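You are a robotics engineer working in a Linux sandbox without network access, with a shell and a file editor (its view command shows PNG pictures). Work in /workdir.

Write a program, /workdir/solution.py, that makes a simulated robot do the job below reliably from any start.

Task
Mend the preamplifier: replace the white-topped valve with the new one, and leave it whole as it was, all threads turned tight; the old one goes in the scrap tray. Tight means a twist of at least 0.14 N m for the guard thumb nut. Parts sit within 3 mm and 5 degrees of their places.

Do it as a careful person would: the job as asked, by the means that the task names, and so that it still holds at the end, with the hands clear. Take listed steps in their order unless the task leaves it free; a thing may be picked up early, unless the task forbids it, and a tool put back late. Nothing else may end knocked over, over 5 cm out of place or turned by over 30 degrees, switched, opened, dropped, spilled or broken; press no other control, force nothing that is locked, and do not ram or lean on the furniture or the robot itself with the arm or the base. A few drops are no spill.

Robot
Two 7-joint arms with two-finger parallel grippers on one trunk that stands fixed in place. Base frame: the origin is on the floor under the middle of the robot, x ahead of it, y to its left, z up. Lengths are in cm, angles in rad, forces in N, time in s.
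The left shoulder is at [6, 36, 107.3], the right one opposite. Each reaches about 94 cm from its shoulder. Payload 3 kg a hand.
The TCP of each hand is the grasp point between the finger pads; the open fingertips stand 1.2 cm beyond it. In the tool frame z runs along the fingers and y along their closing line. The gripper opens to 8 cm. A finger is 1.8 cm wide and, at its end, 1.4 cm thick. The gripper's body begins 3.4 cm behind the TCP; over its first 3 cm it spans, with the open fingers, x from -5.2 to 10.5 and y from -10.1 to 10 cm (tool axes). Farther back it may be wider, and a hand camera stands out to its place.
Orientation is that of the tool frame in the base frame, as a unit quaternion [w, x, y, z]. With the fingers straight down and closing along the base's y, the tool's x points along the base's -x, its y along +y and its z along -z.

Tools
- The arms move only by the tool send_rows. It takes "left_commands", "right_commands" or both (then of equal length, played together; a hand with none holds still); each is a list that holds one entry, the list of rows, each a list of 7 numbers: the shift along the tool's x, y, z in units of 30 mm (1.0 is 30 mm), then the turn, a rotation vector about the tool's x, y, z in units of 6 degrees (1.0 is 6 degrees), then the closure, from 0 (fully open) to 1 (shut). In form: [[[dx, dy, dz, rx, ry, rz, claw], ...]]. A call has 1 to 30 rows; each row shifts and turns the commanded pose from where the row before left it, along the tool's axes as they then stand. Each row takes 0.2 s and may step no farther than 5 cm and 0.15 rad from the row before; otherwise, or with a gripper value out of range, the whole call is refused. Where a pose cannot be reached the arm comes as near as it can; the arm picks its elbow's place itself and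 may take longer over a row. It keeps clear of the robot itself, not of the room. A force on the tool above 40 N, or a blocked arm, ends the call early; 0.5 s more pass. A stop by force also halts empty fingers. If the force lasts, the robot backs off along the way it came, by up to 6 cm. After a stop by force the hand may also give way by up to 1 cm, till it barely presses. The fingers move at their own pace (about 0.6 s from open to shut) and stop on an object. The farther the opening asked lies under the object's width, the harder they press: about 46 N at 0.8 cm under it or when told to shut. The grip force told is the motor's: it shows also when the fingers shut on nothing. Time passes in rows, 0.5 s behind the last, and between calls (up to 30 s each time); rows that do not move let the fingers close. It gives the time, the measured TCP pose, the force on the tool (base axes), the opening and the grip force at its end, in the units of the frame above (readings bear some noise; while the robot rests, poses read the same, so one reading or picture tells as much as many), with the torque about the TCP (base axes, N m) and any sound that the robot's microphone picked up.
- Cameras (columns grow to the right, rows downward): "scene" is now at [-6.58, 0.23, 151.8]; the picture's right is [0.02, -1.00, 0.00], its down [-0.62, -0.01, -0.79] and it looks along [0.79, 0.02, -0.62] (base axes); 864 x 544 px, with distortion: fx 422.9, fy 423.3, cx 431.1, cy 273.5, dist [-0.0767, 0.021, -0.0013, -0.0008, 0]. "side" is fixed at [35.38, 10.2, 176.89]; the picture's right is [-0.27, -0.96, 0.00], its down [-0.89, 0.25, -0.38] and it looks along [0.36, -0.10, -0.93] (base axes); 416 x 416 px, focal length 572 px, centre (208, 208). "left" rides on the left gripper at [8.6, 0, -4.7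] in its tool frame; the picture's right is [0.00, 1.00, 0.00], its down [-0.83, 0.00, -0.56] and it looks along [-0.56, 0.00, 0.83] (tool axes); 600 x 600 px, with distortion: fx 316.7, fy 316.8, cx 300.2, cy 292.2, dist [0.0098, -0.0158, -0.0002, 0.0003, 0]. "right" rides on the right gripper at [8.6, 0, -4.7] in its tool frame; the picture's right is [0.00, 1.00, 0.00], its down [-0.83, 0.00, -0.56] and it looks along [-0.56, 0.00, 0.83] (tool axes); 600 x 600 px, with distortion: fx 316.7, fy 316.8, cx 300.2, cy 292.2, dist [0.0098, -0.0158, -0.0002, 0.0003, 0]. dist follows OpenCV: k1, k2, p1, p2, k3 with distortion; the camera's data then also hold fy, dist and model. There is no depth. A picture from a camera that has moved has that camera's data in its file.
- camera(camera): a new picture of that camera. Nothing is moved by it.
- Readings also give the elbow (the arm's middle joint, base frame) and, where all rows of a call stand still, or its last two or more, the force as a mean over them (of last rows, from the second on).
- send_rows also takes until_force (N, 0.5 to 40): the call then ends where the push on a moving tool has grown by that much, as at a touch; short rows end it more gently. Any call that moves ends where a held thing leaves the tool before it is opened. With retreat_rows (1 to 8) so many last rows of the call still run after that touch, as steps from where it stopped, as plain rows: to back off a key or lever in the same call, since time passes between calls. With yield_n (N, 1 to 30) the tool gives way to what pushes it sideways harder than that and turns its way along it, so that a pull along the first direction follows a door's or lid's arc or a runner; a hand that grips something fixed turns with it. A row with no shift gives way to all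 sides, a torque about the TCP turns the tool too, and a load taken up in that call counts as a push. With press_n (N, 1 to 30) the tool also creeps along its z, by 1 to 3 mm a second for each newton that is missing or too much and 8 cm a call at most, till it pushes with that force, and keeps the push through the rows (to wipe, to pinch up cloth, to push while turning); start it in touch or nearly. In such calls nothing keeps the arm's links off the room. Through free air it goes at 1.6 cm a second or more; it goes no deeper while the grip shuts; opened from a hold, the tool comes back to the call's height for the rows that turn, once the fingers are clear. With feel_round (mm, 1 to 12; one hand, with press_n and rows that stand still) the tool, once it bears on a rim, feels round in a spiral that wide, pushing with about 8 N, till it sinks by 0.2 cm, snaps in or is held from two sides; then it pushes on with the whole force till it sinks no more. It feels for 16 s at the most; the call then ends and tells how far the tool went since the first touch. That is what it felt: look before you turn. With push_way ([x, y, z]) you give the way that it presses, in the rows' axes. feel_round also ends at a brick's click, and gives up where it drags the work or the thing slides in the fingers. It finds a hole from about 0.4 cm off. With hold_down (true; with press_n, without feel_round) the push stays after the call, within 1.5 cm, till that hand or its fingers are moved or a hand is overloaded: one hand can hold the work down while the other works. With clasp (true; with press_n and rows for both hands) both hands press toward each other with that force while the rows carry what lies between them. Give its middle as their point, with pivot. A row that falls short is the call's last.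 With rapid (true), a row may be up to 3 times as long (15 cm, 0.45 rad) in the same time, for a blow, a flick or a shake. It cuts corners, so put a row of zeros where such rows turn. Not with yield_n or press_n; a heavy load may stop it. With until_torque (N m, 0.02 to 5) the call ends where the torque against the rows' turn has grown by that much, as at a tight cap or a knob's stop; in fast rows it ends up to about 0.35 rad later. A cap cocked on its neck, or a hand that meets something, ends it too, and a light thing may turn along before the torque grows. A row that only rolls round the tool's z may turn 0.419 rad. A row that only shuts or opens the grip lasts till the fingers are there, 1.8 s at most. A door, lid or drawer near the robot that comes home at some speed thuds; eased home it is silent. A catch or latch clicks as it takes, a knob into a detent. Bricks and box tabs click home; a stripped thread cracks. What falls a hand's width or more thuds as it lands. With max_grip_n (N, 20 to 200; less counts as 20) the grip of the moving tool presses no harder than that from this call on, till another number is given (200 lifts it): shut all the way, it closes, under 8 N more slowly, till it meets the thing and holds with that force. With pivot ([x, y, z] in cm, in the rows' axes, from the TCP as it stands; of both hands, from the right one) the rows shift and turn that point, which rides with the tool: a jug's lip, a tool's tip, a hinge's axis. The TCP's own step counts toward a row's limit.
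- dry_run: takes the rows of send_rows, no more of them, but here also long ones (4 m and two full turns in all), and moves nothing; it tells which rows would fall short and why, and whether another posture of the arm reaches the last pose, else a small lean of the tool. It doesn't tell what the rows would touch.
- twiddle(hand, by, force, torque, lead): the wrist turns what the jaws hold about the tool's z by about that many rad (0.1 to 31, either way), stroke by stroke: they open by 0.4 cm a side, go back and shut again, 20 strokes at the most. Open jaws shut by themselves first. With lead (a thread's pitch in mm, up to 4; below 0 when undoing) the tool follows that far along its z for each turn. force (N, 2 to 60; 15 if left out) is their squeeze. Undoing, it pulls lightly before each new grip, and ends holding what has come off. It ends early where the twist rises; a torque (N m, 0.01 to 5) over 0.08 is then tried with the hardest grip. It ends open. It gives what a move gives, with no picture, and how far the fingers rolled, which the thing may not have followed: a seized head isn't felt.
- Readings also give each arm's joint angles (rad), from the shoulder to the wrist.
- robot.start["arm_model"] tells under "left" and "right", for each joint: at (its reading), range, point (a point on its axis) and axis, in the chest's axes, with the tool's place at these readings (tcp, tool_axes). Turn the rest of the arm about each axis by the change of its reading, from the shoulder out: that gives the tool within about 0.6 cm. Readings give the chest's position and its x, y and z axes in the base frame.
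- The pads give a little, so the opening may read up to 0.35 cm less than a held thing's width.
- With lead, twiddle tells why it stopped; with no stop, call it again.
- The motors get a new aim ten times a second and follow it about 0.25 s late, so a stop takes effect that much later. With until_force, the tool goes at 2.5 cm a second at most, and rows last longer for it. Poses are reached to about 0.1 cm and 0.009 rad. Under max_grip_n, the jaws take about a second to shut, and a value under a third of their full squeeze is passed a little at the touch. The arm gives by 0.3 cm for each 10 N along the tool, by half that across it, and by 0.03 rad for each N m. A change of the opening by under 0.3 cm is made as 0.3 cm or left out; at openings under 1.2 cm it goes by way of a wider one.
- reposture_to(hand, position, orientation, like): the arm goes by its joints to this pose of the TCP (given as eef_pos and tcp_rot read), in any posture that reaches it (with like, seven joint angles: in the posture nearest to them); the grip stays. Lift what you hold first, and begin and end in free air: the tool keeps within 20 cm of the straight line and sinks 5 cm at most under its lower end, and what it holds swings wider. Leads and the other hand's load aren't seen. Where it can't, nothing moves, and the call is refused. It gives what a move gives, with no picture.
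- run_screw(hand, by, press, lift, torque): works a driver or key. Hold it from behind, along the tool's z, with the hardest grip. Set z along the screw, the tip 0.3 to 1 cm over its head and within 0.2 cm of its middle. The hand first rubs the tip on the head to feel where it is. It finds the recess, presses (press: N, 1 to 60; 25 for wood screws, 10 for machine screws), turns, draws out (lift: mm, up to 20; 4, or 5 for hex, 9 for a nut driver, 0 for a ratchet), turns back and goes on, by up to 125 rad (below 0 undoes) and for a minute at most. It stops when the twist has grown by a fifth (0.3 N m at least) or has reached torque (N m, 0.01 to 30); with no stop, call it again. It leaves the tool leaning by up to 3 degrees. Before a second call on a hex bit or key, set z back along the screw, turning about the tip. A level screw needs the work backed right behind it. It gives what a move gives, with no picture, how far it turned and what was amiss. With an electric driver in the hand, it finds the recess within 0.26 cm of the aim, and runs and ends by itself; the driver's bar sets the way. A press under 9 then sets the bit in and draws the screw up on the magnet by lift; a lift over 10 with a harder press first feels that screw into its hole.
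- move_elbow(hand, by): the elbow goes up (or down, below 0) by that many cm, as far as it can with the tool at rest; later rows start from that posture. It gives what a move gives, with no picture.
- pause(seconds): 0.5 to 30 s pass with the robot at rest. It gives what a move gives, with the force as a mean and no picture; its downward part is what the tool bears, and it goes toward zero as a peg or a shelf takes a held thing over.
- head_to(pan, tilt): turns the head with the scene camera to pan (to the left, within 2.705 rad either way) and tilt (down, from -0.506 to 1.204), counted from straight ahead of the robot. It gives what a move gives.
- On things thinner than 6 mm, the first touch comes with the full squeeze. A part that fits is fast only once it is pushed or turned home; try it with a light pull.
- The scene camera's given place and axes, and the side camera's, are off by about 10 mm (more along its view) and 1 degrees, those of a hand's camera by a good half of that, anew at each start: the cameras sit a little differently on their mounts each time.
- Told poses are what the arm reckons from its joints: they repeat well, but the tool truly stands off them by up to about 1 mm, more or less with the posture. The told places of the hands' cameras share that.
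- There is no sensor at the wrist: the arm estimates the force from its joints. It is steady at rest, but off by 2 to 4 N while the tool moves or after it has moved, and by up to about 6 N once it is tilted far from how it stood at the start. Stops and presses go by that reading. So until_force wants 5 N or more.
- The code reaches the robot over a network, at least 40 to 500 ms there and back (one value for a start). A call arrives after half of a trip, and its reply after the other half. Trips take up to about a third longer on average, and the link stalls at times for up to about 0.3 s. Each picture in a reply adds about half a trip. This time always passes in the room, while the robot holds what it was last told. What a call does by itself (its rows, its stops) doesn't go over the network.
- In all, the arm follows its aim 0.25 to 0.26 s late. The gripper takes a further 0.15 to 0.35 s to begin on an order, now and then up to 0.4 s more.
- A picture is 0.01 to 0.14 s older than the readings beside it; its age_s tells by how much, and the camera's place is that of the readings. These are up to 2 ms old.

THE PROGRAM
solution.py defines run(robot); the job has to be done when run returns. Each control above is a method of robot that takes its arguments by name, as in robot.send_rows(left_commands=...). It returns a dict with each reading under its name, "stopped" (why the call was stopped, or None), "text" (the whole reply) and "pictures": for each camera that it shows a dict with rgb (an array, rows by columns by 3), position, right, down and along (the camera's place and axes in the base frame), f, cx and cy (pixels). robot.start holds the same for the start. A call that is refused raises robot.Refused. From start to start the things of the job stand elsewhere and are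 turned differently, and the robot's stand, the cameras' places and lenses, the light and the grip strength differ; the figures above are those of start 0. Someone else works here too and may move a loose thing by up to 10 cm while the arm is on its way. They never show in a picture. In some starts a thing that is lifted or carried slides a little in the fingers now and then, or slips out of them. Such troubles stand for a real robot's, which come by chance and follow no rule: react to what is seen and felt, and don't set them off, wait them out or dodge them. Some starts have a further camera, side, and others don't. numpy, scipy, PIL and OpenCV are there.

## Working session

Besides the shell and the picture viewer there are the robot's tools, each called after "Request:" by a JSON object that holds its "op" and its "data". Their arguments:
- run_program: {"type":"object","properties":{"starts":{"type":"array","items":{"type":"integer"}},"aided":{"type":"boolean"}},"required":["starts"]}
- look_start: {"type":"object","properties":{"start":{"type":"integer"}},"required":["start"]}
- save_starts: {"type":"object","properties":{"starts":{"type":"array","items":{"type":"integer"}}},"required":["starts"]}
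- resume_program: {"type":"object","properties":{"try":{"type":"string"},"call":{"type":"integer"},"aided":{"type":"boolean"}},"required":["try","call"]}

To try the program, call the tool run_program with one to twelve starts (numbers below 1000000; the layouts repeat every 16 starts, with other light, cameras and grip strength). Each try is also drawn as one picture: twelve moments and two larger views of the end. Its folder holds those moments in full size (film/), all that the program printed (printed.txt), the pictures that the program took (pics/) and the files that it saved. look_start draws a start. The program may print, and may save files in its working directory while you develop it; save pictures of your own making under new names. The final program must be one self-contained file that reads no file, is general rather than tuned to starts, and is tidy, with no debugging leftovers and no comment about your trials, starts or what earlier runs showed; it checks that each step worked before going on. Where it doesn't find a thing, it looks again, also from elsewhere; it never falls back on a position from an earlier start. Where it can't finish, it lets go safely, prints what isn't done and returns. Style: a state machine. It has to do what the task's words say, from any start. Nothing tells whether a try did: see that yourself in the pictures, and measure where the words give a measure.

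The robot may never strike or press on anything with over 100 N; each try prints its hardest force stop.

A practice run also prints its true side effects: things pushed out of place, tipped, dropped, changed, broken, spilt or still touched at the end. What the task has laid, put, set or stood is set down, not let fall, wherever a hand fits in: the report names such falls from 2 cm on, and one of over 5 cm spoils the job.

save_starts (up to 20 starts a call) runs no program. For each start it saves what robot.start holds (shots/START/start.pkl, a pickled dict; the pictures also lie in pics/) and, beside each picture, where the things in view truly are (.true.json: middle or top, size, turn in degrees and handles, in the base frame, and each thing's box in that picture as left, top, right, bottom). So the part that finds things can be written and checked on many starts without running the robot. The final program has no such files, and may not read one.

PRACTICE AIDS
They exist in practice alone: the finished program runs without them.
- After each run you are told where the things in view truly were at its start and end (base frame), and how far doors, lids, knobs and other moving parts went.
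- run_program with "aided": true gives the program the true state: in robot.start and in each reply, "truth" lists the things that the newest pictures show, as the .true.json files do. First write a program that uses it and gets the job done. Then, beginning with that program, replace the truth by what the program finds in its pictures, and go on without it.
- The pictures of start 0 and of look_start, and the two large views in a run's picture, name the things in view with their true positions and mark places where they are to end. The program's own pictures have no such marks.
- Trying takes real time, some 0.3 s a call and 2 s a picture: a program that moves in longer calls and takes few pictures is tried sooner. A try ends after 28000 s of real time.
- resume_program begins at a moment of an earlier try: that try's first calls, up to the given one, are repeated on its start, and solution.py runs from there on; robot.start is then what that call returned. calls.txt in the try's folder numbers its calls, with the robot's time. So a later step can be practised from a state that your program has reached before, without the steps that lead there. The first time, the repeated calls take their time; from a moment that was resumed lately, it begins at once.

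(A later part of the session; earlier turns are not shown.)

```bash
cd /workdir && cat src/00_head.py src/10_geometry.py src/15_parts.py
```

```text
import itertools
from collections import Counter
from contextlib import suppress
from enum import Enum
from functools import reduce
from typing import NamedTuple

import cv2
import numpy as np
from scipy.ndimage import binary_opening, map_coordinates
from scipy.sparse import coo_matrix
from scipy.sparse.csgraph import connected_components
from scipy.spatial import KDTree
from scipy.spatial.transform import Rotation

# ---------------------------------------------------------------- geometry (cm; poses are 4 x 4)

EX, EY, EZ = np.eye(3)


def unit(v):
    return v / np.maximum(np.linalg.norm(v, axis=-1, keepdims=True), 1e-12)


def pose(p=(0, 0, 0), R=np.eye(3)):
    T = np.zeros((*np.broadcast_shapes(np.shape(p)[:-1], np.shape(R)[:-2]), 4, 4))
    T[..., :3, :3], T[..., :3, 3], T[..., 3, 3] = R, p, 1
    return T


def rotation(v):
    """The matrices for rotation vectors."""
    return Rotation.from_rotvec(np.reshape(v, (-1, 3))).as_matrix().reshape(*np.shape(v), 3)


def frame(p, x, y, z):
    """The pose with these axes, squared up."""
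    u, _, v = np.linalg.svd(np.array([x, y, z], float).T)
    return pose(p, u @ v)


def shift(x=0.0, y=0.0, z=0.0):
    return pose((x, y, z))


def turn(axis, degrees):
    return pose(R=rotation(np.multiply.outer(np.radians(degrees), axis)))


def twist(v):
    """The pose for six numbers: a shift and a rotation vector."""
    return pose(v[..., :3], rotation(v[..., 3:]))


def rotvec(R):
    return Rotation.from_matrix(R[:3, :3]).as_rotvec()


def inv(T):
    return pose(-T[:3, :3].T @ T[:3, 3], T[:3, :3].T)


def carry(T, P):
    return np.asarray(P, float) @ T[:3, :3].T + T[:3, 3]


def heading(v):
    return float(np.degrees(np.arctan2(v[1], v[0])))


def wrap(degrees):
    return (degrees + 180.0) % 360.0 - 180.0


def between(a, b):
    """The angle between two directions, in degrees."""
    return float(np.degrees(np.arccos(np.clip(unit(a) @ unit(b), -1, 1))))


def apart(A, B):
    """How far two poses differ: (cm, degrees)."""
    D = inv(A) @ B
    return float(np.linalg.norm(D[:3, 3])), float(np.degrees(np.linalg.norm(rotvec(D))))


def raised(T, dz):
    return shift(z=dz) @ T


def resting(T, P):
    """The pose raised or lowered till the lowest of the points that it carries is at height 0."""
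    return raised(T, -carry(T, P)[:, 2].min())


def lattice(xs, ys, zs):
    return np.array(list(itertools.product(xs, ys, zs)), float)


def stroke(a, b, step):
    """Points and tangents along a straight edge."""
    a, b = np.asarray(a, float), np.asarray(b, float)
    n = max(2, int(np.linalg.norm(b - a) / step))
    return a + np.outer((np.arange(n) + 0.5) / n, b - a), np.tile(unit(b - a), (n, 1))


def circle(centre, r, step):
    """Points and tangents round a circle about z."""
    t = np.linspace(0, 2 * np.pi, max(12, int(2 * np.pi * r / step)), endpoint=False)
    return (np.asarray(centre, float) + r * np.stack([np.cos(t), np.sin(t), 0 * t], 1),
            np.stack([-np.sin(t), np.cos(t), 0 * t], 1))


def outside(*excess):
    """The signed distance from a solid, given how far points lie beyond its faces in directions square to each other."""
    return np.sqrt(sum(np.maximum(e, 0) ** 2 for e in excess)) + np.minimum(reduce(np.maximum, excess), 0)


class Box:
    """A block between two corners. Its edges count as outline unless it is plain."""

    def __init__(self, lo, hi, plain=False):
        self.lo, self.hi = np.minimum(lo, hi).astype(float), np.maximum(lo, hi).astype(float)
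        self.plain = plain

    def outline(self, eye, step):
        edges, ends = [], (self.lo, self.hi)
        for k in range(0 if self.plain else 3):
            i, j = (k + 1) % 3, (k + 2) % 3
            for si, sj in itertools.product((0, 1), repeat=2):
                if (eye[i] - ends[si][i]) * (si - 0.5) > 0 or (eye[j] - ends[sj][j]) * (sj - 0.5) > 0:
                    a, b = self.lo.copy(), self.hi.copy()
                    a[i] = b[i] = ends[si][i]
                    a[j] = b[j] = ends[sj][j]
                    edges.append(stroke(a, b, step))
        return edges

    def hides(self, eye, P):
        d = P - eye
        d = np.where(np.abs(d) < 1e-9, 1e-9, d)
        t0, t1 = (self.lo + 0.03 - eye) / d, (self.hi - 0.03 - eye) / d
        return np.maximum(np.minimum(t0, t1).max(-1), 0) < np.minimum(np.maximum(t0, t1).min(-1), 1)

    def distance(self, P):
        return outside(*(np.maximum(lo - P[..., k], P[..., k] - hi) for k, (lo, hi) in enumerate(zip(self.lo, self.hi))))

    def skin(self, step):
        ticks = [np.linspace(a, b, 2 + int((b - a) / step)) for a, b in zip(self.lo, self.hi)]
        P = np.stack(np.meshgrid(*ticks), -1).reshape(-1, 3)
        return P[self.distance(P) > -1e-6]


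class Round:
    """An upright cylinder from z0 to z1; `rims` tells which of its two rims show as edges."""

    def __init__(self, r, z0, z1, y=0.0, rims=(True, True), plain=False):
        self.r, self.z0, self.z1, self.xy, self.rims, self.plain = r, z0, z1, np.array([0, y], float), rims, plain

    def outline(self, eye, step):
        if self.plain:
            return []
        edges = [circle((*self.xy, z), self.r, step) for z, shown in zip((self.z0, self.z1), self.rims) if shown]
        off = eye[:2] - self.xy
        for side in (-1, 1) if self.r < np.linalg.norm(off) else ():
            t = np.arctan2(off[1], off[0]) + side * np.arccos(self.r / np.linalg.norm(off))
            foot = self.xy + self.r * np.array([np.cos(t), np.sin(t)])
            edges.append(stroke((*foot, self.z0), (*foot, self.z1), step))
        return edges

    def hides(self, eye, P):
        d, off = P - eye, eye[:2] - self.xy
        a, b = np.maximum((d[..., :2] ** 2).sum(-1), 1e-9), d[..., :2] @ off
        disc = b * b - a * (off @ off - (self.r - 0.03) ** 2)
        root = np.sqrt(np.maximum(disc, 0))
        dz = np.where(np.abs(d[..., 2]) < 1e-9, 1e-9, d[..., 2])
        t0, t1 = (self.z0 + 0.02 - eye[2]) / dz, (self.z1 - 0.02 - eye[2]) / dz
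        enter = np.maximum(np.maximum((-b - root) / a, np.minimum(t0, t1)), 0)
        return (disc > 0) & (enter < np.minimum(np.minimum((-b + root) / a, np.maximum(t0, t1)), 1))

    def distance(self, P):
        return outside(np.sqrt(P[..., 0] ** 2 + (P[..., 1] - self.xy[1]) ** 2) - self.r,
                       np.maximum(self.z0 - P[..., 2], P[..., 2] - self.z1))

    def skin(self, step):
        heights = np.linspace(self.z0, self.z1, 2 + int((self.z1 - self.z0) / step))
        return np.vstack([circle((*self.xy, z), self.r, step)[0] for z in heights])


class Dome:
    """The upper half of a ball of radius r about a point z up the axis, flattened to a height."""

    def __init__(self, r, z, height):
        self.centre, self.size = z * EZ, np.array([r, r, height])

    def outline(self, eye, step):
        e = (eye - self.centre) / self.size
        across = unit(np.cross(e, EZ + 1e-6 * EX))
        F = frame(e / (e @ e), across, np.cross(unit(e), across), unit(e))
        P, D = circle((0, 0, 0), np.sqrt(max(1 - 1 / (e @ e), 0)), step / self.size[0])
        upper = carry(F, P)[:, 2] > 0
        return [(self.centre + carry(F, P[upper]) * self.size, unit(D[upper] @ F[:3, :3].T * self.size))]

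    def hides(self, eye, P):
        e, d = (eye - self.centre) / self.size, (P - eye) / self.size
        nearest = e + d * np.clip(-(d @ e) / (d * d).sum(-1), 0, 1)[..., None]
        return np.linalg.norm(nearest, axis=-1) < 0.97

    def distance(self, P):
        return (np.linalg.norm((P - self.centre) / self.size, axis=-1) - 1) * self.size[2]

    def skin(self, step):
        return self.centre + np.vstack([circle((0, 0, np.sin(a)), np.cos(a), step)[0] for a in (0.5, 1.0, 1.4)]) * self.size


class Hole:
    """The mouth of a hole in a face that looks up (+1) or down (-1); it is outline only."""

    def __init__(self, r, z, x=0.0, y=0.0, facing=1):
        self.r, self.centre, self.facing = r, np.array([x, y, z], float), facing

    def outline(self, eye, step):
        seen = self.facing * unit(eye - self.centre)[2] > 0.2
        return [circle(self.centre, self.r, step / 3)] if seen else []


def solids(shapes):
    return [s for s in shapes if not isinstance(s, Hole)]


def skin(shapes, step):
    return np.vstack([s.skin(step) for s in solids(shapes)])


def hidden(bodies, eye, P):
    """Which points the bodies, given as (shapes, pose), hide from the eye."""
    gone = np.zeros(P.shape[:-1], bool)
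    for shapes, T in bodies:
        local_eye, local = carry(inv(T), eye), carry(inv(T), P)
        for s in solids(shapes):
            gone |= s.hides(local_eye, local)
    return gone


def distance(bodies, P):
    """How far each point is from the nearest of the bodies."""
    least = np.full(P.shape[:-1], 99.0)
    for shapes, T in bodies:
        local = carry(inv(T), P)
        for s in solids(shapes):
            least = np.minimum(least, s.distance(local))
    return least


# ---------------------------------------------------------------- the parts


class Kind:
    """One sort of part: its shapes, points inside it by their tint, how it rests on the bench, and the yaws to look for.

    A part that is propped up on something tells as `level` what it is when it lies flat.
    """

    def __init__(self, shapes, tints, rest=np.eye(4), yaws=(0,), level=None):
        self.shapes, self.tints, self.rest, self.yaws = shapes, tints, rest, yaws
        self.level, self.propped = level or self, level is not None
        self.skin = skin(shapes, 0.7)
        self.middle = np.vstack(list(tints.values())).mean(0)
        self.round = len(yaws) == 1

    def tilted(self, axis, angles):
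        """The kinds for this one, propped up by these angles about a level axis."""
        return [Kind(self.shapes, self.tints, resting(turn(axis, angle) @ self.rest, self.skin), range(0, 360, 15), self)
                for angle in angles]

    def nearest_likeness(self, T, before):
        """The turn about its own axis that leaves a part at T looking the same and brings it nearest to `before`."""
        period = 1 if self.round else self.yaws.stop if self.yaws.start == 0 else 360
        if before is None or period == 360:
            return np.eye(4)
        return turn(EZ, period * round(heading((inv(T) @ before)[:3, 0]) / period))

    def border(self, T):
        """Points on the bench just outside the part's footprint."""
        P = carry(T, self.skin)
        hull = cv2.convexHull(P[:, :2].astype(np.float32))[:, 0]
        rim = np.vstack([np.linspace(a, b, 12) for a, b in zip(hull, np.roll(hull, -1, 0))])
        run = np.cumsum(np.linalg.norm(np.diff(rim, axis=0, prepend=rim[:1]), axis=1))
        rim = rim[np.searchsorted(run, np.linspace(0, run[-1], 20, endpoint=False))]
        out = unit(np.roll(rim, -1, 0) - np.roll(rim, 1, 0))[:, ::-1] * (1, -1)
        return np.column_stack([rim + 1.1 * out, np.full(len(rim), P[:, 2].min())])


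STUD_Y, STUD_TOP, SOCKET_TOP, CHASSIS_TOP = 5.6, 15.5, 6.05, 4.45
AMP = Kind(
    [Box((-3.82, -7.95, 0), (7.19, 7.95, CHASSIS_TOP)), Box((4.17, -3.94, CHASSIS_TOP), (6.88, 3.94, 8.41)),
     Box((-4.9, -6.45, 1.55), (-3.82, -1.7, 3.15), plain=True), Round(1.66, CHASSIS_TOP, SOCKET_TOP),
     *[s for y in (-STUD_Y, STUD_Y) for s in (Round(0.5, CHASSIS_TOP, 13.4, y=y, rims=(False, True)),
                                              Round(0.24, 13.4, STUD_TOP - 0.1, y=y, rims=(False, False)))]],
    {"pale": np.vstack([lattice([-3], [-0.5, 1.5, 3.5, 7], [3]), lattice([-3, 0, 3], [-7.2, 7.2], [3.8])]),
     "grey": lattice([5.5], [-3, 0, 3], [7.5])},
    yaws=range(-30, 31, 6))
NUT = Kind(
    [Round(0.65, 0, 0.39, plain=True), Round(1.05, 0.39, 1.51), Hole(0.25, 1.51)],
    {"brass": lattice([-0.55, 0.55], [-0.55, 0.55], [0.6, 1.1])})
LYING_NUT = Kind(
    [Round(0.62, 0, 0.39, rims=(True, False)), Round(1.03, 0.39, 1.51), Hole(0.25, 1.51), Hole(0.25, 0, facing=-1)],
    NUT.tints, shift(z=1.05) @ turn(EY, 90) @ shift(z=-0.85), range(0, 360, 30))
UPTURNED_NUT = Kind(LYING_NUT.shapes, NUT.tints, shift(z=1.51) @ turn(EY, 180))
PLATE = Kind(
    [Box((-2.18, -6.8, 0), (2.18, 6.8, 0.98)), Hole(1.19, 0.98), Hole(0.33, 0.98, y=-STUD_Y), Hole(0.33, 0.98, y=STUD_Y)],
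    {"dark": lattice([-1.5, 1.5], [-6, -3, 0, 3, 6], [0.5])},
    yaws=range(0, 180, 10))
SHIELD = Kind(
    [Round(1.92, 0, 8.55), Round(1.8, 8.55, 8.65, plain=True), Hole(1.03, 8.65)],
    {"grey": circle((0, 0, 8.65), 1.4, 0.7)[0], "dim": lattice([-0.25, 0.25], [-0.25, 0.25], [8.65])})
LYING_SHIELD = Kind(
    [*SHIELD.shapes, Hole(1.68, 0, facing=-1)],
    {"grey": lattice([-0.9, 0.9], [-0.9, 0.9], [0.8, 3, 5.5, 7.8])},
    shift(z=1.92) @ turn(EY, 90) @ shift(z=-4.3), range(0, 360, 15))
VALVE = Kind(
    [Round(0.38, 0, 1.4, rims=(False, False)), Round(0.92, 0.4, 1.4, rims=(False, False)), Round(1.53, 1.4, 3.38),
     Round(1.39, 3.38, 7.0, rims=(False, False)), Dome(1.39, 7.0, 1.2)],
    {"black": lattice([-0.7, 0.7], [-0.7, 0.7], [1.9, 2.8]), "grey": lattice([-0.4, 0.4], [-0.4, 0.4], [1, 4.2, 5.6, 7])},
    shift(z=1.55) @ turn(EY, 92.4) @ shift(z=-4.1), range(0, 360, 15))
HOLDER = Kind(
    [Box((-2.5, -2.5, 0), (2.5, 2.5, 2.0)), Hole(1.04, 2.0)],
    {"shade": lattice([-0.3, 0.3], [-0.3, 0.3], [2]), "wood": circle((0, 0, 2), 1.85, 0.9)[0]},
    yaws=range(0, 90, 15))
IN_HOLDER = shift(z=0.6)
FULL_HOLDER = Kind(
    HOLDER.shapes,
    {"grey": lattice([-0.5, 0.5], [-0.5, 0.5], [4.5, 6, 7.5])},
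    yaws=HOLDER.yaws)
TRAY_INSIDE, TRAY_RIM = np.array([5.7, 3.2, 0.4]), 2.4
TRAY = Kind(
    [Box((-6.17, -3.6, 0), (6.17, 3.6, 2.2))],
    {"red": lattice([-5.2, -2, 2, 5.2], [-2.7, 0, 2.7], [1.2])},
    yaws=range(0, 180, 12))
TUMBLED = {NUT: [LYING_NUT, UPTURNED_NUT], SHIELD: [LYING_SHIELD]}
PROPPED = {PLATE: PLATE.tilted(EX, (11, 28, 48)) + PLATE.tilted(EY, (22, 55)),
           VALVE: VALVE.tilted(EY, (-45, -20, 20, 45)), SHIELD: LYING_SHIELD.tilted(EY, (-45, -20, 20, 45))}


class Part:
    """A thing of the job. It rides on its parent (another part or a hand) or stands on the bench by itself."""

    def __init__(self, name, kind, parent=None, local=None):
        self.name, self.kind, self.parent, self.local = name, kind, parent, local
        self.seat, self.lost, self.dropped, self.pull = local, parent is None, False, EZ
        self.kinds = (kind, *TUMBLED.get(kind, ()))

    @property
    def base(self):
        """The lowest of the parts that it rides on, or itself."""
        return self.parent.base if isinstance(self.parent, Part) else self

    @property
    def placed(self):
        """Whether it has been seen anywhere yet."""
        return self.base.local is not None

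    @property
    def known(self):
        return not self.base.lost

    @property
    def pose(self):
        return self.local if self.parent is None else self.parent.pose @ self.local

    @pose.setter
    def pose(self, T):
        self.local = T if self.parent is None else inv(self.parent.pose) @ T

    @property
    def body(self):
        return self.kind.shapes, self.pose

    @property
    def middle(self):
        return carry(self.pose, self.kind.middle)

    def attach(self, parent, T=None):
        T = self.pose if T is None else T
        self.parent, self.lost, self.dropped = parent, False, False
        self.pose = T


def finger_shapes(gap, grow=0.0):
    """The fingers, in the tool frame."""
    return [Box((-0.92 - grow, s * (gap / 2 - grow), z0), (0.92 + grow, s * (gap / 2 + thick + grow), z1 + grow))
            for s in (-1, 1) for z0, z1, thick in ((-0.8, 1.2, 1.5), (-1.8, -0.8, 2.1), (-3.4, -1.8, 2.65))]


PALM = [Box((-2.6, -10.2, -6.0), (2.6, 10.2, -3.4))]
HAND = [*PALM, Box((-3.2, -10.3, -10.5), (3.2, 10.3, -6.0)), Box((-5.4, -1.8, -10.0), (-2.0, 1.8, -5.6)),
        Box((6.8, -1.6, -7.0), (10.6, 1.6, -3.2)), Box((3.0, -1.0, -12.0), (9.0, 1.0, -6.5)),
        Round(4.6, -14.0, -10.0), Round(5.6, -26.0, -14.0)]
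HAND_SKIN = skin(HAND, 2.0)
```

```bash
cd /workdir && cat src/30_arm.py src/40_room.py
```

```text
# ---------------------------------------------------------------- the arms

DOWN = pose(R=np.diag([-1.0, 1.0, -1.0]))
MOUNT = frame((8.6, 0, -4.7), (0, 1, 0), (-0.83, 0, -0.56), (-0.56, 0, 0.83))
TOUCH = 6.0


class Trouble(Exception):
    """A step did not work out."""


def swing(A, B):
    """The turn from A to B, split into a tilt of the tool's axis and a spin about it."""
    a, b = A[:3, 2], B[..., :3, 2]
    tilt = unit(np.cross(a, b)) * np.arccos(np.clip(b @ a, -1, 1))[..., None]
    tipped = rotation(tilt) @ A[:3, :3]
    return tilt, np.arctan2(*[(B[..., :3, 0] * tipped[..., k]).sum(-1) for k in (1, 0)])


def path(A, B, via=(), laps=0, cm=3.5, degrees=7.0):
    """Poses in small steps from A (left out) to B. A via point is a place and the share of the turn made there."""
    tilt, spin = swing(A, B)
    spin += 2 * np.pi * laps
    angle, legs = np.degrees(np.hypot(np.linalg.norm(tilt), spin)), []
    for (p, s), (q, t) in itertools.pairwise([(A[:3, 3], 0), *via, (B[:3, 3], 1)]):
        n = int(max(1, np.ceil(np.linalg.norm(q - p) / cm), np.ceil((t - s) * angle / degrees)))
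        u = np.r_[np.arange(1, n + 1) / n, 1][:, None]
        share = s + (t - s) * u
        legs.append(pose(p + (q - p) * u, rotation(share * tilt) @ A[:3, :3] @ rotation(share * spin * EZ)))
    return legs


class Chain:
    """The kinematics of one arm, from the robot's own model of it; it works on many postures at once."""

    def __init__(self, model, chest):
        self.rest = np.array(model["at"])
        self.low, self.high = np.array(model["range"]).T
        self.points, self.axes = carry(chest, model["point"]), unit(np.array(model["axis"]) @ chest[:3, :3].T)
        self.tool = chest @ frame(model["tcp"], *model["tool_axes"])
        bent = np.tile(self.rest, (100, 1))
        bent[:, 3] = np.linspace(self.low[3], self.high[3], 100)
        self.low[3] = bent[np.linalg.norm(self.forward(bent)[1][:, 5] - self.points[0], axis=1).argmax(), 3] + 0.1

    def spin_range(self, q):
        """How far the last joint lets the tool spin about its axis from a posture, either way."""
        return np.sort((np.array([self.low[6], self.high[6]]) - q[6]) * np.sign(self.axes[6] @ self.tool[:3, 2]))

    def forward(self, q):
        """The tool's pose, and a point and the direction of each joint's axis."""
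        turns, R, t = rotation(self.axes * (q - self.rest)[..., None]), np.eye(3), 0.0
        points, axes = np.empty((*q.shape, 3)), np.empty((*q.shape, 3))
        for k in range(7):
            points[:, k], axes[:, k] = R @ self.points[k] + t, R @ self.axes[k]
            R = R @ turns[:, k]
            t = points[:, k] - R @ self.points[k]
        return pose(t, R) @ self.tool, points, axes

    @staticmethod
    def jacobian(T, points, axes):
        return np.concatenate([np.cross(axes, T[:, None, :3, 3] - points) / 30, axes], 2)

    def step(self, q, goals):
        """The postures near q at the goals, their room (rad) to the joints' ends, and points from elbow to wrist."""
        for _ in range(4):
            T, points, axes = self.forward(q)
            miss = np.hstack([(goals[:, :3, 3] - T[:, :3, 3]) / 30, np.cross(T[:, :3, :3], goals[:, :3, :3], axis=1).sum(2) / 2])
            if np.abs(miss).max() < 2e-3:
                break
            J = self.jacobian(T, points, axes)
            change = (J @ np.linalg.solve(J.swapaxes(1, 2) @ J + 1e-4 * np.eye(6), miss[..., None]))[..., 0]
            q = np.clip(q + change / np.maximum(1, np.abs(change).max(1, keepdims=True) / 0.6), self.low, self.high)
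        room = np.where(np.abs(miss).max(1) < 0.01, np.minimum(q - self.low, self.high - q).min(1), -1.0)
        return q, room, np.linspace(points[:, 3], points[:, 5], 4, axis=1)

    def elbow_up(self, q):
        """The postures with the tool where it is and the elbow as high as it goes."""
        goals = self.forward(q)[0]
        for _ in range(8):
            T, points, axes = self.forward(q)
            idle = np.linalg.svd(self.jacobian(T, points, axes))[0][..., -1]
            rise = (idle[:, :3] * np.cross(axes[:, :3], points[:, 3:4] - points[:, :3])[..., 2]).sum(1, keepdims=True)
            q = self.step(q + idle * np.clip(rise / 8, -0.4, 0.4), goals)[0]
        return q


class Arm:
    """One arm with its hand and camera."""

    def __init__(self, robot, name, readings):
        self.robot, self.name, self.readings, self.camera = robot, name, readings, Camera()
        self.chain = Chain(readings["arm_model"][name], frame(readings["chest position"], *readings["chest axes"]))
        self.shoulder, self.side = self.chain.points[0], 1 if name == "left" else -1
        self.elbow_room = abs(self.shoulder[1]) + 9
        self.home = pose(self.shoulder + (42, 0, 11)) @ DOWN
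        self.home_joints = self.trace(path(self.chain.tool, self.home)[0], self.chain.rest)[0]
        self.claw = 0.0 if self.gap > 7.8 else 1.0

    def reading(self, what):
        return np.array(self.readings[f"{self.name}_{what}"], float)

    @property
    def pose(self):
        w, x, y, z = self.reading("tcp_rot")
        return pose(self.reading("eef_pos"), Rotation.from_quat([x, y, z, w]).as_matrix())

    @property
    def gap(self):
        return float(self.reading("finger_gap"))

    @property
    def down(self):
        """The way that weight pulls along the finger pads, in the tool frame."""
        return unit(self.pose[2, :3] * (-1, 0, -1))

    @property
    def side_room(self):
        """How far out to its side the hand may go."""
        return self.elbow_room + 16

    @property
    def body(self):
        return HAND + finger_shapes(self.gap), self.pose

    def stretch(self, poses):
        """How far the wrist is from the shoulder at each pose."""
        return np.linalg.norm(poses[:, :3, 3] - 21 * poses[:, :3, 2] - self.shoulder, axis=1)

    def trace(self, poses, q):
        """Foresees a way through the poses. Gives the last posture, the joints' room and the forearm at each pose,
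        and the rows before which the elbow must be raised to keep it from swinging out too far."""
        q, rooms, forearms, halts = q[None], [], [], []
        limit = max(self.elbow_room, self.side * self.chain.forward(q)[1][0, 3, 1] + 0.3)
        for k, T in enumerate(poses):
            ahead = self.chain.step(q, T[None])
            if self.side * ahead[2][0, 0, 1] > limit:
                ahead = self.chain.step(self.chain.elbow_up(q), T[None])
                halts.append(k)
            q, room, forearm = ahead
            rooms.append(room[0] if self.side * forearm[0, 0, 1] < limit else -1.0)
            forearms.append(forearm[0])
        return q[0], np.array(rooms), np.array(forearms), halts

    def reach(self, goals, lift):
        """For each goal the joints' room there and `lift` above it, coming from home, and the forearm there."""
        above = raised(goals, lift)
        tilt, spin = swing(self.home, goals)
        least = self.chain.spin_range(self.home_joints).mean() - np.pi
        spin = (spin - least) % (2 * np.pi) + least
        q = np.tile(self.home_joints, (len(goals), 1))
        for u in np.arange(1, 9) / 8:
            q, room, forearm = self.chain.step(q, pose(self.home[:3, 3] * (1 - u) + above[:, :3, 3] * u,
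                                                 rotation(u * tilt) @ self.home[:3, :3] @ rotation(u * spin[:, None] * EZ)))
        out = self.side * forearm[:, 0, 1] > self.elbow_room - 2
        if out.any():
            q[out] = self.chain.elbow_up(q[out])
        q, below, forearm = self.chain.step(q, goals)
        below[self.side * forearm[:, 0, 1] > self.elbow_room - 1] = -1.0
        return np.minimum(room, below), forearm

    def call(self, tool, **arguments):
        reply = getattr(self.robot, tool)(**arguments)
        self.readings.update(reply)
        return reply

    def picture(self):
        return View(self.call("camera", camera=self.name)["pictures"][self.name], self.camera, self.pose, self.gap)

    def play(self, poses, **options):
        """One row for each pose, from where the hand is. Tells why it stopped early, or None."""
        steps = [inv(A) @ B for A, B in itertools.pairwise([self.pose, *poses])]
        rows = [[*(S[:3, 3] / 3).tolist(), *(np.degrees(rotvec(S)) / 6).tolist(), self.claw] for S in steps]
        for first in range(0, len(rows), 30):
            stopped = self.call("send_rows", **{f"{self.name}_commands": [rows[first:first + 30]]}, **options)["stopped"]
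            if stopped:
                return stopped
        return None

    def follow(self, poses):
        """Goes through the poses in free air."""
        while len(poses):
            halts = self.trace(poses[:30], self.reading("joint angles"))[3]
            if 0 in halts:
                self.call("move_elbow", hand=self.name, by=25)
                halts = self.trace(poses[:30], self.reading("joint angles"))[3]
            count = min(halts, default=30)
            stopped = self.play(poses[:count]) if count else "its elbow has no room"
            if stopped:
                raise Trouble(f"the {self.name} arm was stopped: {stopped}")
            poses = poses[count:]

    def move(self, goal, cm=2.0):
        """A short straight move through free air."""
        stopped = self.play(path(self.pose, goal, cm=cm)[0])
        if stopped:
            raise Trouble(f"the {self.name} arm was stopped: {stopped}")

    def settle(self, goal, within=0.12):
        """A straight move, repeated for what is left of it sideways."""
        for _ in range(3):
            miss = goal[:3, 3] - self.pose[:3, 3]
            if np.linalg.norm(miss * (1, 1, 0.4)) < within and apart(self.pose, goal)[1] < 0.9:
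                break
            self.move(goal)

    def feel(self, goal, cm=0.2):
        """A slow straight move that ends at a touch. Tells whether it was stopped."""
        return bool(self.play(path(self.pose, goal, cm=cm, degrees=2)[0], until_force=TOUCH))

    def creep(self, goal, cm=0.5):
        """A slow straight move that must not meet anything."""
        for _ in range(5):
            before = self.pose
            if not self.feel(goal, cm) or apart(self.pose, goal)[0] < 0.15:
                return
            if apart(before, self.pose)[0] < 0.15:
                break
            cm = 0.2
        raise Trouble(f"the {self.name} hand met something on its way")

    def press(self, force, rows, slide=np.zeros(3), **options):
        """Pushes straight down for a while, and may slide along meanwhile."""
        poses = pose(np.linspace(slide / rows, slide, rows)) @ self.pose
        self.play(poses, press_n=force, push_way=(-self.pose[2, :3]).tolist(), **options)

    def twiddle(self, **arguments):
        reply = self.call("twiddle", hand=self.name, **arguments)
        self.claw = 1.0 if self.reading("grip_force") > 5 else 1 - self.gap / 8.0
        return reply

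    def jaws(self, gap):
        self.claw = float(np.clip(1 - gap / 8.0, 0, 1))
        self.play([self.pose])


# ---------------------------------------------------------------- the bench and the free air above it

ROOMY = 2.2


def thin_out(P, size):
    """One point for each occupied cell, and how many fell in it."""
    _, cell, counts = np.unique(np.floor(P / size).astype(int) @ (1, 2000, 4000000), return_inverse=True, return_counts=True)
    return np.column_stack([np.bincount(cell, P[:, k]) for k in range(3)]) / counts[:, None], counts


def without_specks(P, link=2.0, least=25):
    """The points that belong to a cluster of some size."""
    pairs = KDTree(P).query_pairs(link, output_type="ndarray")
    cluster = connected_components(coo_matrix((np.ones(len(pairs)), pairs.T), (len(P),) * 2), directed=False)[1]
    return P[np.bincount(cluster)[cluster] >= least]


def extent(values):
    """Where values that lie densely begin and end; short dense runs don't count."""
    cell = (np.floor(values) - np.floor(values.min())).astype(int)
    counts = np.bincount(cell)
    dense = np.flatnonzero(binary_opening(counts > 0.45 * np.percentile(counts, 80), np.ones(7)))
    if not len(dense):
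        raise Trouble("the bench is not in sight")
    return [np.median(values[cell == k]) for k in dense[[0, -1]]]


def gaps(groups, poses, P):
    """For each pose, the least distance from the points to each group of shapes there (6 at the most)."""
    least = np.full((len(groups), len(poses)), 6.0)
    corners = [carry(T, skin(shapes, 9))[..., None].astype(np.float32) for shapes, T in groups]
    bounds = [(Q.min(0) - 3, Q.max(0) + 3) for Q in corners]
    P = P.astype(np.float32)
    for first in range(0, len(poses) if len(P) else 0, 40):
        T = poses[first:first + 40].astype(np.float32)
        near = P[((P > T[:, :3, 3].min(0) - 30) & (P < T[:, :3, 3].max(0) + 30)).all(1)]
        local = T[:, :3, :3].swapaxes(1, 2) @ (near.T - T[:, :3, 3:])
        for row, body, (lo, hi) in zip(least, groups, bounds):
            which, point = np.nonzero(((local > lo) & (local < hi)).all(1))
            np.minimum.at(row, first + which, distance([body], local[which, :, point]))
    return least


class Room:
    """What stands where: the bench, the job's parts, and everything else as a cloud of points."""

    def __init__(self, arms, parts):
        self.arms, self.parts = arms, parts
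        self.height, self.corners, self.wood, self.clutter = 0.0, None, np.zeros((0, 3)), np.zeros((0, 3))
        self.whim, self.dice = 0.0, np.random.default_rng(0)

    def load(self, arm):
        return next((part for part in self.parts if part.parent is arm), None)

    def burden(self, arm):
        """The shapes of the hand's load and their pose in the hand, or None."""
        part = self.load(arm)
        return part and (part.kind.shapes, part.local)

    def bodies(self, but=()):
        """The parts that are known to stand somewhere."""
        return [part.body for part in self.parts if part.known and part.parent not in self.arms and part not in but]

    def chart(self, pairs, views, height=None):
        """Learns the bench and what stands on it from stereo pairs; the views weed out points in thin air.

        Tall things may reach out of the pictures, so they are taken to be taller than they look.
        """
        P, counts = thin_out(np.vstack([stereo(*pair) for pair in pairs]), 1.0)
        P = P[(counts > 2) & (P[:, 2] > 45) & (P[:, 2] < 130)]
        if len(P) < 500:
            raise Trouble("the bench is not in sight")
        if height is None:
            levels = np.arange(45, 115, 0.25)
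            height = levels[np.argmax([(np.abs(P[:, 2] - z) < 0.6).sum() for z in levels])]
        flat = thin_out(P[np.abs(P[:, 2] - height) < 1.0] * (1, 1, 0), 1.0)[0] + height * EZ
        front = extent(flat[:, 0])[0]
        right, left = extent(flat[flat[:, 0] < front + 14, 1])
        self.height, self.corners = height, np.array([(front, right), (np.percentile(flat[:, 0], 99), left)])
        self.wood = flat[self.inset(flat) > 0]
        for arm in self.arms:
            arm.elbow_room = max(abs(arm.shoulder[1]) + 9, (arm.side * self.corners[:, 1]).max() - 9.5)
        P = P[P[:, 2] > height + 1.6]
        P = P[distance(self.bodies(), P) > 2.0]
        for view in views:
            view.sort_colours(self.wood, self.bodies())
            bare = view.tint("wood", P, lambda image: cv2.erode(image, np.ones((7, 7), np.uint8))) > 0.8
            P = P[~(view.shows(P) & bare)]
        P = without_specks(P) if len(P) else P
        tall = thin_out(P[P[:, 2] > height + 12], 2.0)[0]
        self.clutter = np.vstack([P, *(tall + more * EZ for more in (3, 6, 9))])

    def inset(self, P):
        """How far inside the bench's edges the points lie."""
        return np.minimum(P[..., :2] - self.corners[0], self.corners[1] - P[..., :2]).min(-1)

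    def places(self, step, margin=0.0):
        """Places on the bench that are not out of reach."""
        P = lattice(*[np.arange(lo + margin, hi - margin, step) for lo, hi in self.corners.T], [self.height])
        return P[np.min([np.linalg.norm(P - arm.shoulder, axis=1) for arm in self.arms], 0) < 91]

    def vacant(self, places):
        """Which of the places have nothing tall standing on them."""
        tall = self.clutter[np.abs(self.clutter[:, 2] - self.height - 7.5) < 2.5]
        return KDTree(tall[:, :2]).query_ball_point(places[:, :2], 2.0, return_length=True) < 5

    def ledges(self, but):
        """Places on the flat tops of the parts."""
        tops = [carry(T, lattice(*[np.arange(lo + 0.25, hi, 0.5) for lo, hi in zip(s.lo[:2], s.hi)], [s.hi[2]]))
                for shapes, T in self.bodies(but) for s in shapes if isinstance(s, Box) and T[2, 2] > 0.9]
        return np.vstack([np.zeros((0, 3)), *tops])

    def obstacles(self, arm, spare=()):
        skins = [carry(part.pose, part.kind.skin) for part in self.parts
                 if part.placed and part.parent is not arm and part not in spare]
        hands = [carry(other.pose, np.vstack([HAND_SKIN, skin(finger_shapes(other.gap), 1.0)]))
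                 for other in self.arms if other is not arm and other not in spare]
        return np.vstack([self.clutter, *skins, *hands])

    def clearance(self, arm, poses, gap, load=None, spare=()):
        """How far the hand, its fingers and its load (shapes, pose in the hand) keep from everything, at each pose."""
        groups = [(HAND, np.eye(4)), (finger_shapes(gap), np.eye(4))] + ([load] if load else [])
        least = gaps(groups, poses, self.obstacles(arm, spare))
        for row, (shapes, T) in zip(least, groups):
            P = poses[:, :3, :3] @ carry(T, skin(shapes, 3)).T + poses[:, :3, 3:]
            row[:] = np.minimum(row, np.minimum(P[:, 2] - self.height, arm.side_room - arm.side * P[:, 1]).min(1))
        return least

    def forearm_room(self, arm, forearms):
        P = self.obstacles(arm, self.arms)
        near = KDTree(P).query(forearms, distance_upper_bound=12)[0] if len(P) else np.inf
        return np.minimum(near, forearms[..., 2] - self.height).min(1) - 7.0

    def ease(self, arm, poses, gap, lift, spare=(), joint_room=0.45):
        """Rates poses that the hand comes down to from `lift` above: up to 3 where all is roomy, -inf where it can't.

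        `whim` blurs the ratings, so that a step that keeps failing is tried in other ways.
        """
        poses, rating = np.array(poses), np.full(len(poses), -np.inf)
        near = np.flatnonzero(arm.stretch(poses) < 81)
        free = np.full((2, len(near)), 6.0)
        for up in np.linspace(0, lift, 3 if lift else 1):
            free = np.minimum(free, self.clearance(arm, raised(poses[near], up), gap, spare=spare))
            good = (free[0] > 0.4) & (free[1] > 0.05)
            near, free = near[good], free[:, good]
        if len(near):
            room, forearms = arm.reach(poses[near], lift)
            merit = 1.5 * np.minimum(free[0] / 2.5, 1) + 0.5 * np.minimum(free[1], 1) + np.minimum(room / joint_room, 1)
            rating[near] = np.where((room > 0.13) & (self.forearm_room(arm, forearms) > 0.5), merit, -np.inf)
        return rating + self.whim * self.dice.uniform(-1, 1, len(rating))

    def escape(self, arm, T):
        """The small shifts that lead from a tight pose to where there is room, beginning with the pose itself."""
        steps, poses = unit(lattice((0, -1, 1), (0, -1, 1), (0, 1))), [T]
        for _ in range(9):
            trials = pose(steps) @ poses[-1]
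            free = np.minimum(self.clearance(arm, trials, arm.gap, self.burden(arm)), ROOMY + 0.3)
            best = (free.min(0) + 0.3 * free.sum(0) + 0.1 * steps[:, 2] - 1.5 * np.maximum(0, arm.stretch(trials) - 78.5)).argmax()
            if free[:, 0].min() > ROOMY or best == 0:
                break
            poses.append(trials[best])
        return poses

    def wriggle(self, arm):
        """Small shifts and turns that give the hand and the joints more room."""
        dice, load = np.random.default_rng(0), self.burden(arm)
        poses, q = [arm.pose], arm.reading("joint angles")
        for _ in range(14):
            trials = poses[-1] @ twist(dice.uniform(-1, 1, (150, 6)) * np.repeat((1.0, 0.06), 3) * np.sign(np.arange(150))[:, None])
            postures, room, forearms = arm.chain.step(np.tile(q, (150, 1)), trials)
            free = np.minimum(self.clearance(arm, trials, arm.gap, load), 4)
            merit = (free.min(0) + 0.3 * free.sum(0) + 12 * np.minimum(room, 0.5) + 0.1 * trials[:, 2, 3]
                     + np.minimum(self.forearm_room(arm, forearms), 3) + np.minimum(arm.elbow_room - 3 - arm.side * forearms[:, 0, 1], 0))
            best = np.where((free >= np.minimum(free[:, :1], 1.0)).all(0), merit, -np.inf).argmax()
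            poses, q = [*poses, trials[best]], postures[best]
        return poses[1:]


class Hazard:
    """How bad it would be if a hand's load fell.

    It glances off the highest thing under it, and should land neither near the bench's edge nor among the clutter.
    """
    CELL = 0.75

    def __init__(self, room, arm):
        self.room, self.part = room, room.load(arm)
        self.points = thin_out(self.part.kind.skin, 1.2)[0]
        self.clutter = KDTree(np.vstack([room.clutter[room.clutter[:, 2] < room.height + 8], arm.shoulder])[:, :2])
        P = np.vstack([carry(part.pose, part.kind.skin) for part in room.parts if part.placed and part.parent not in room.arms])
        self.corner = P[:, :2].min(0) - 2
        cells = np.round((P[:, :2] - self.corner) / self.CELL).astype(int)
        self.relief = np.zeros(cells.max(0) + 3)
        np.maximum.at(self.relief, tuple(cells.T), P[:, 2] - room.height)

    def at(self, poses):
        """The hazard with the load at each of the poses."""
        P = poses[:, :3, :3] @ self.points.T + poses[:, :3, 3:]
        middle, height = P[:, :2].mean(2), np.abs(P[:, 2].mean(1) - self.room.height)
        tops = map_coordinates(self.relief, (P[:, :2].swapaxes(0, 1) - self.corner[:, None, None]) / self.CELL, order=1)
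        contact = (P[:, :2] * np.exp(tops)[:, None]).sum(2) / np.exp(tops).sum(1, keepdims=True)
        landing = middle + 0.35 * height[:, None] * np.clip((middle - contact) / P[:, :2].std(2), -1, 1)
        scatter = 0.3 + 0.22 * height + 0.14 * tops.max(1)
        edge = 0.65 * np.exp(-np.maximum(0, self.room.inset(landing)) / scatter) + np.clip(1 - self.room.inset(middle) / 3, 0, 2) / 2
        fall = (height / (27 if self.part.kind is VALVE else 48)) ** 4
        return 0.015 + 0.01 * np.minimum(tops.max(1), 8) + edge + fall + 0.2 * np.exp(-self.clutter.query(landing)[0] / 4.5)

    def along(self, moves):
        """The hazard summed up along straight moves from where the load is."""
        return np.mean([self.at(pose(u * moves) @ self.part.pose) for u in np.linspace(0, 1, 12)], 0) * np.linalg.norm(moves, axis=1)


class Trip:
    """The ways from where a hand is to a goal. Each is given by its via points and the full turns that it adds."""

    def __init__(self, room, arm, goal):
        self.room, self.arm, self.load = room, arm, room.burden(arm)
        self.hazard = self.load and Hazard(room, arm)
        (*self.way_out, self.start), (*self.way_in, self.goal) = (room.escape(arm, T) for T in (arm.pose, goal))
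        self.ends = room.clearance(arm, np.array([self.start, self.goal]), arm.gap, self.load)

    def detours(self):
        a, b, spin = self.start[:3, 3], self.goal[:3, 3], swing(self.start, self.goal)[1]
        least, most = self.arm.chain.spin_range(self.arm.reading("joint angles"))
        laps = [n for n in (-1, 0, 1) if least - 1.2 < spin + 2 * np.pi * n < most + 1.2]
        vias, dice = [[]], self.room.dice
        for up, back in itertools.product((0, 3, 7, 12, 18, 26), (0, -6, 5, 12, 22)):
            c, d = (np.r_[p[:2] + back * unit(self.arm.shoulder[:2] - p[:2]), min(max(a[2], b[2]) + up, 126)] for p in (a, b))
            vias += [[(c, 0), (d, 1)], [(c, 0), (c, 1), (d, 1)], [(c, 0), (d, 0), (d, 1)], [((c + d) / 2, 0.5)]]
            if back > 0:
                vias.append([(a + 4 * EZ, 0), (c, 0), (d, 1), (b + 4 * EZ, 1)])
        for _ in range(300):
            aside, (along, shares) = dice.uniform((-4, -2, 0), (7, 2, 9)), np.sort(dice.beta(0.5, 0.5, (2, 2)))
            vias.append([(a + u * (b - a) + aside, share) for u, share in zip(along, shares)])
        return list(itertools.product(vias, laps))

    def legs(self, way):
        return path(self.start, self.goal, *way)

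    def cost(self, way):
        """The length of a way. With a load, each step counts by its hazard."""
        poses = np.concatenate([self.start[None], *self.legs(way)])
        if not self.load:
            return len(poses)
        risk = self.hazard.at(poses @ self.load[1])
        steps = np.linalg.norm(np.diff(poses[:, :3] * (10, 10, 10, 1), axis=0), axis=(1, 2)) + 0.3
        return steps @ (risk[1:] + risk[:-1])

    def margin(self, way):
        """The least room along a way. Next to a tight end, as much as there is at that end counts as plenty."""
        legs = self.legs(way)
        free = self.room.clearance(self.arm, np.concatenate(legs), self.arm.gap, self.load)
        for end, leg in zip(self.ends.T, (free[:, :len(legs[0])], free[:, -len(legs[-1]):])):
            leg[leg >= end[:, None] - 0.25] = np.inf
        return free.min()

    def poses(self, way):
        return [*self.way_out, self.start, *np.concatenate(self.legs(way)), *self.way_in[::-1]][1:]

    def suits_arm(self, way):
        _, room, forearms, _ = self.arm.trace(self.poses(way), self.arm.reading("joint angles"))
        least = np.where(np.arange(len(room)) < 8, np.clip(room[0] - 0.02, 0, 0.07), 0.07)
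        return (room >= least).all() and self.room.forearm_room(self.arm, forearms).min() > 0

    def improve(self, way, wanted):
        """Adds, moves and merges via points for as long as that lowers the cost and keeps the wanted room."""
        dice, (via, laps), cost = self.room.dice, way, self.cost(way)
        for scatter in np.geomspace(6, 1, 400):
            points = np.array([np.r_[p, share] for p, share in [(self.start[:3, 3], 0), *via, (self.goal[:3, 3], 1)]])
            first = dice.integers(len(via) + 1)
            last = min(first + dice.choice((1, 2, 2, 3)), len(via) + 1)
            near = first + 1 if last - first == 2 and dice.uniform() < 0.7 else dice.uniform(first, last)
            new = [np.interp(near, range(len(points)), column) for column in points.T] + dice.normal(0, scatter, 4) * (0.7, 0.7, 1, 0.03)
            trial = [*via[:first], (new[:3], np.clip(new[3], *points[[first, last], 3])), *via[last - 1:]], laps
            if self.cost(trial) < 0.995 * cost and self.margin(trial) >= wanted and self.suits_arm(trial):
                via, cost = trial[0], self.cost(trial)
        return via, laps

    def plan(self):
        """The poses of the best way on which the arm stays clear of things and of its joints' ends, or None."""
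        ways, margins = sorted(self.detours(), key=self.cost), {}
        for wanted, (k, way) in itertools.product((ROOMY, 1.0), enumerate(ways)):
            if k not in margins:
                margins[k] = self.margin(way)
            if margins[k] >= wanted:
                if self.suits_arm(way):
                    return self.poses(self.improve(way, min(margins[k], ROOMY)) if self.load else way)
                margins[k] = -np.inf
        return None
```

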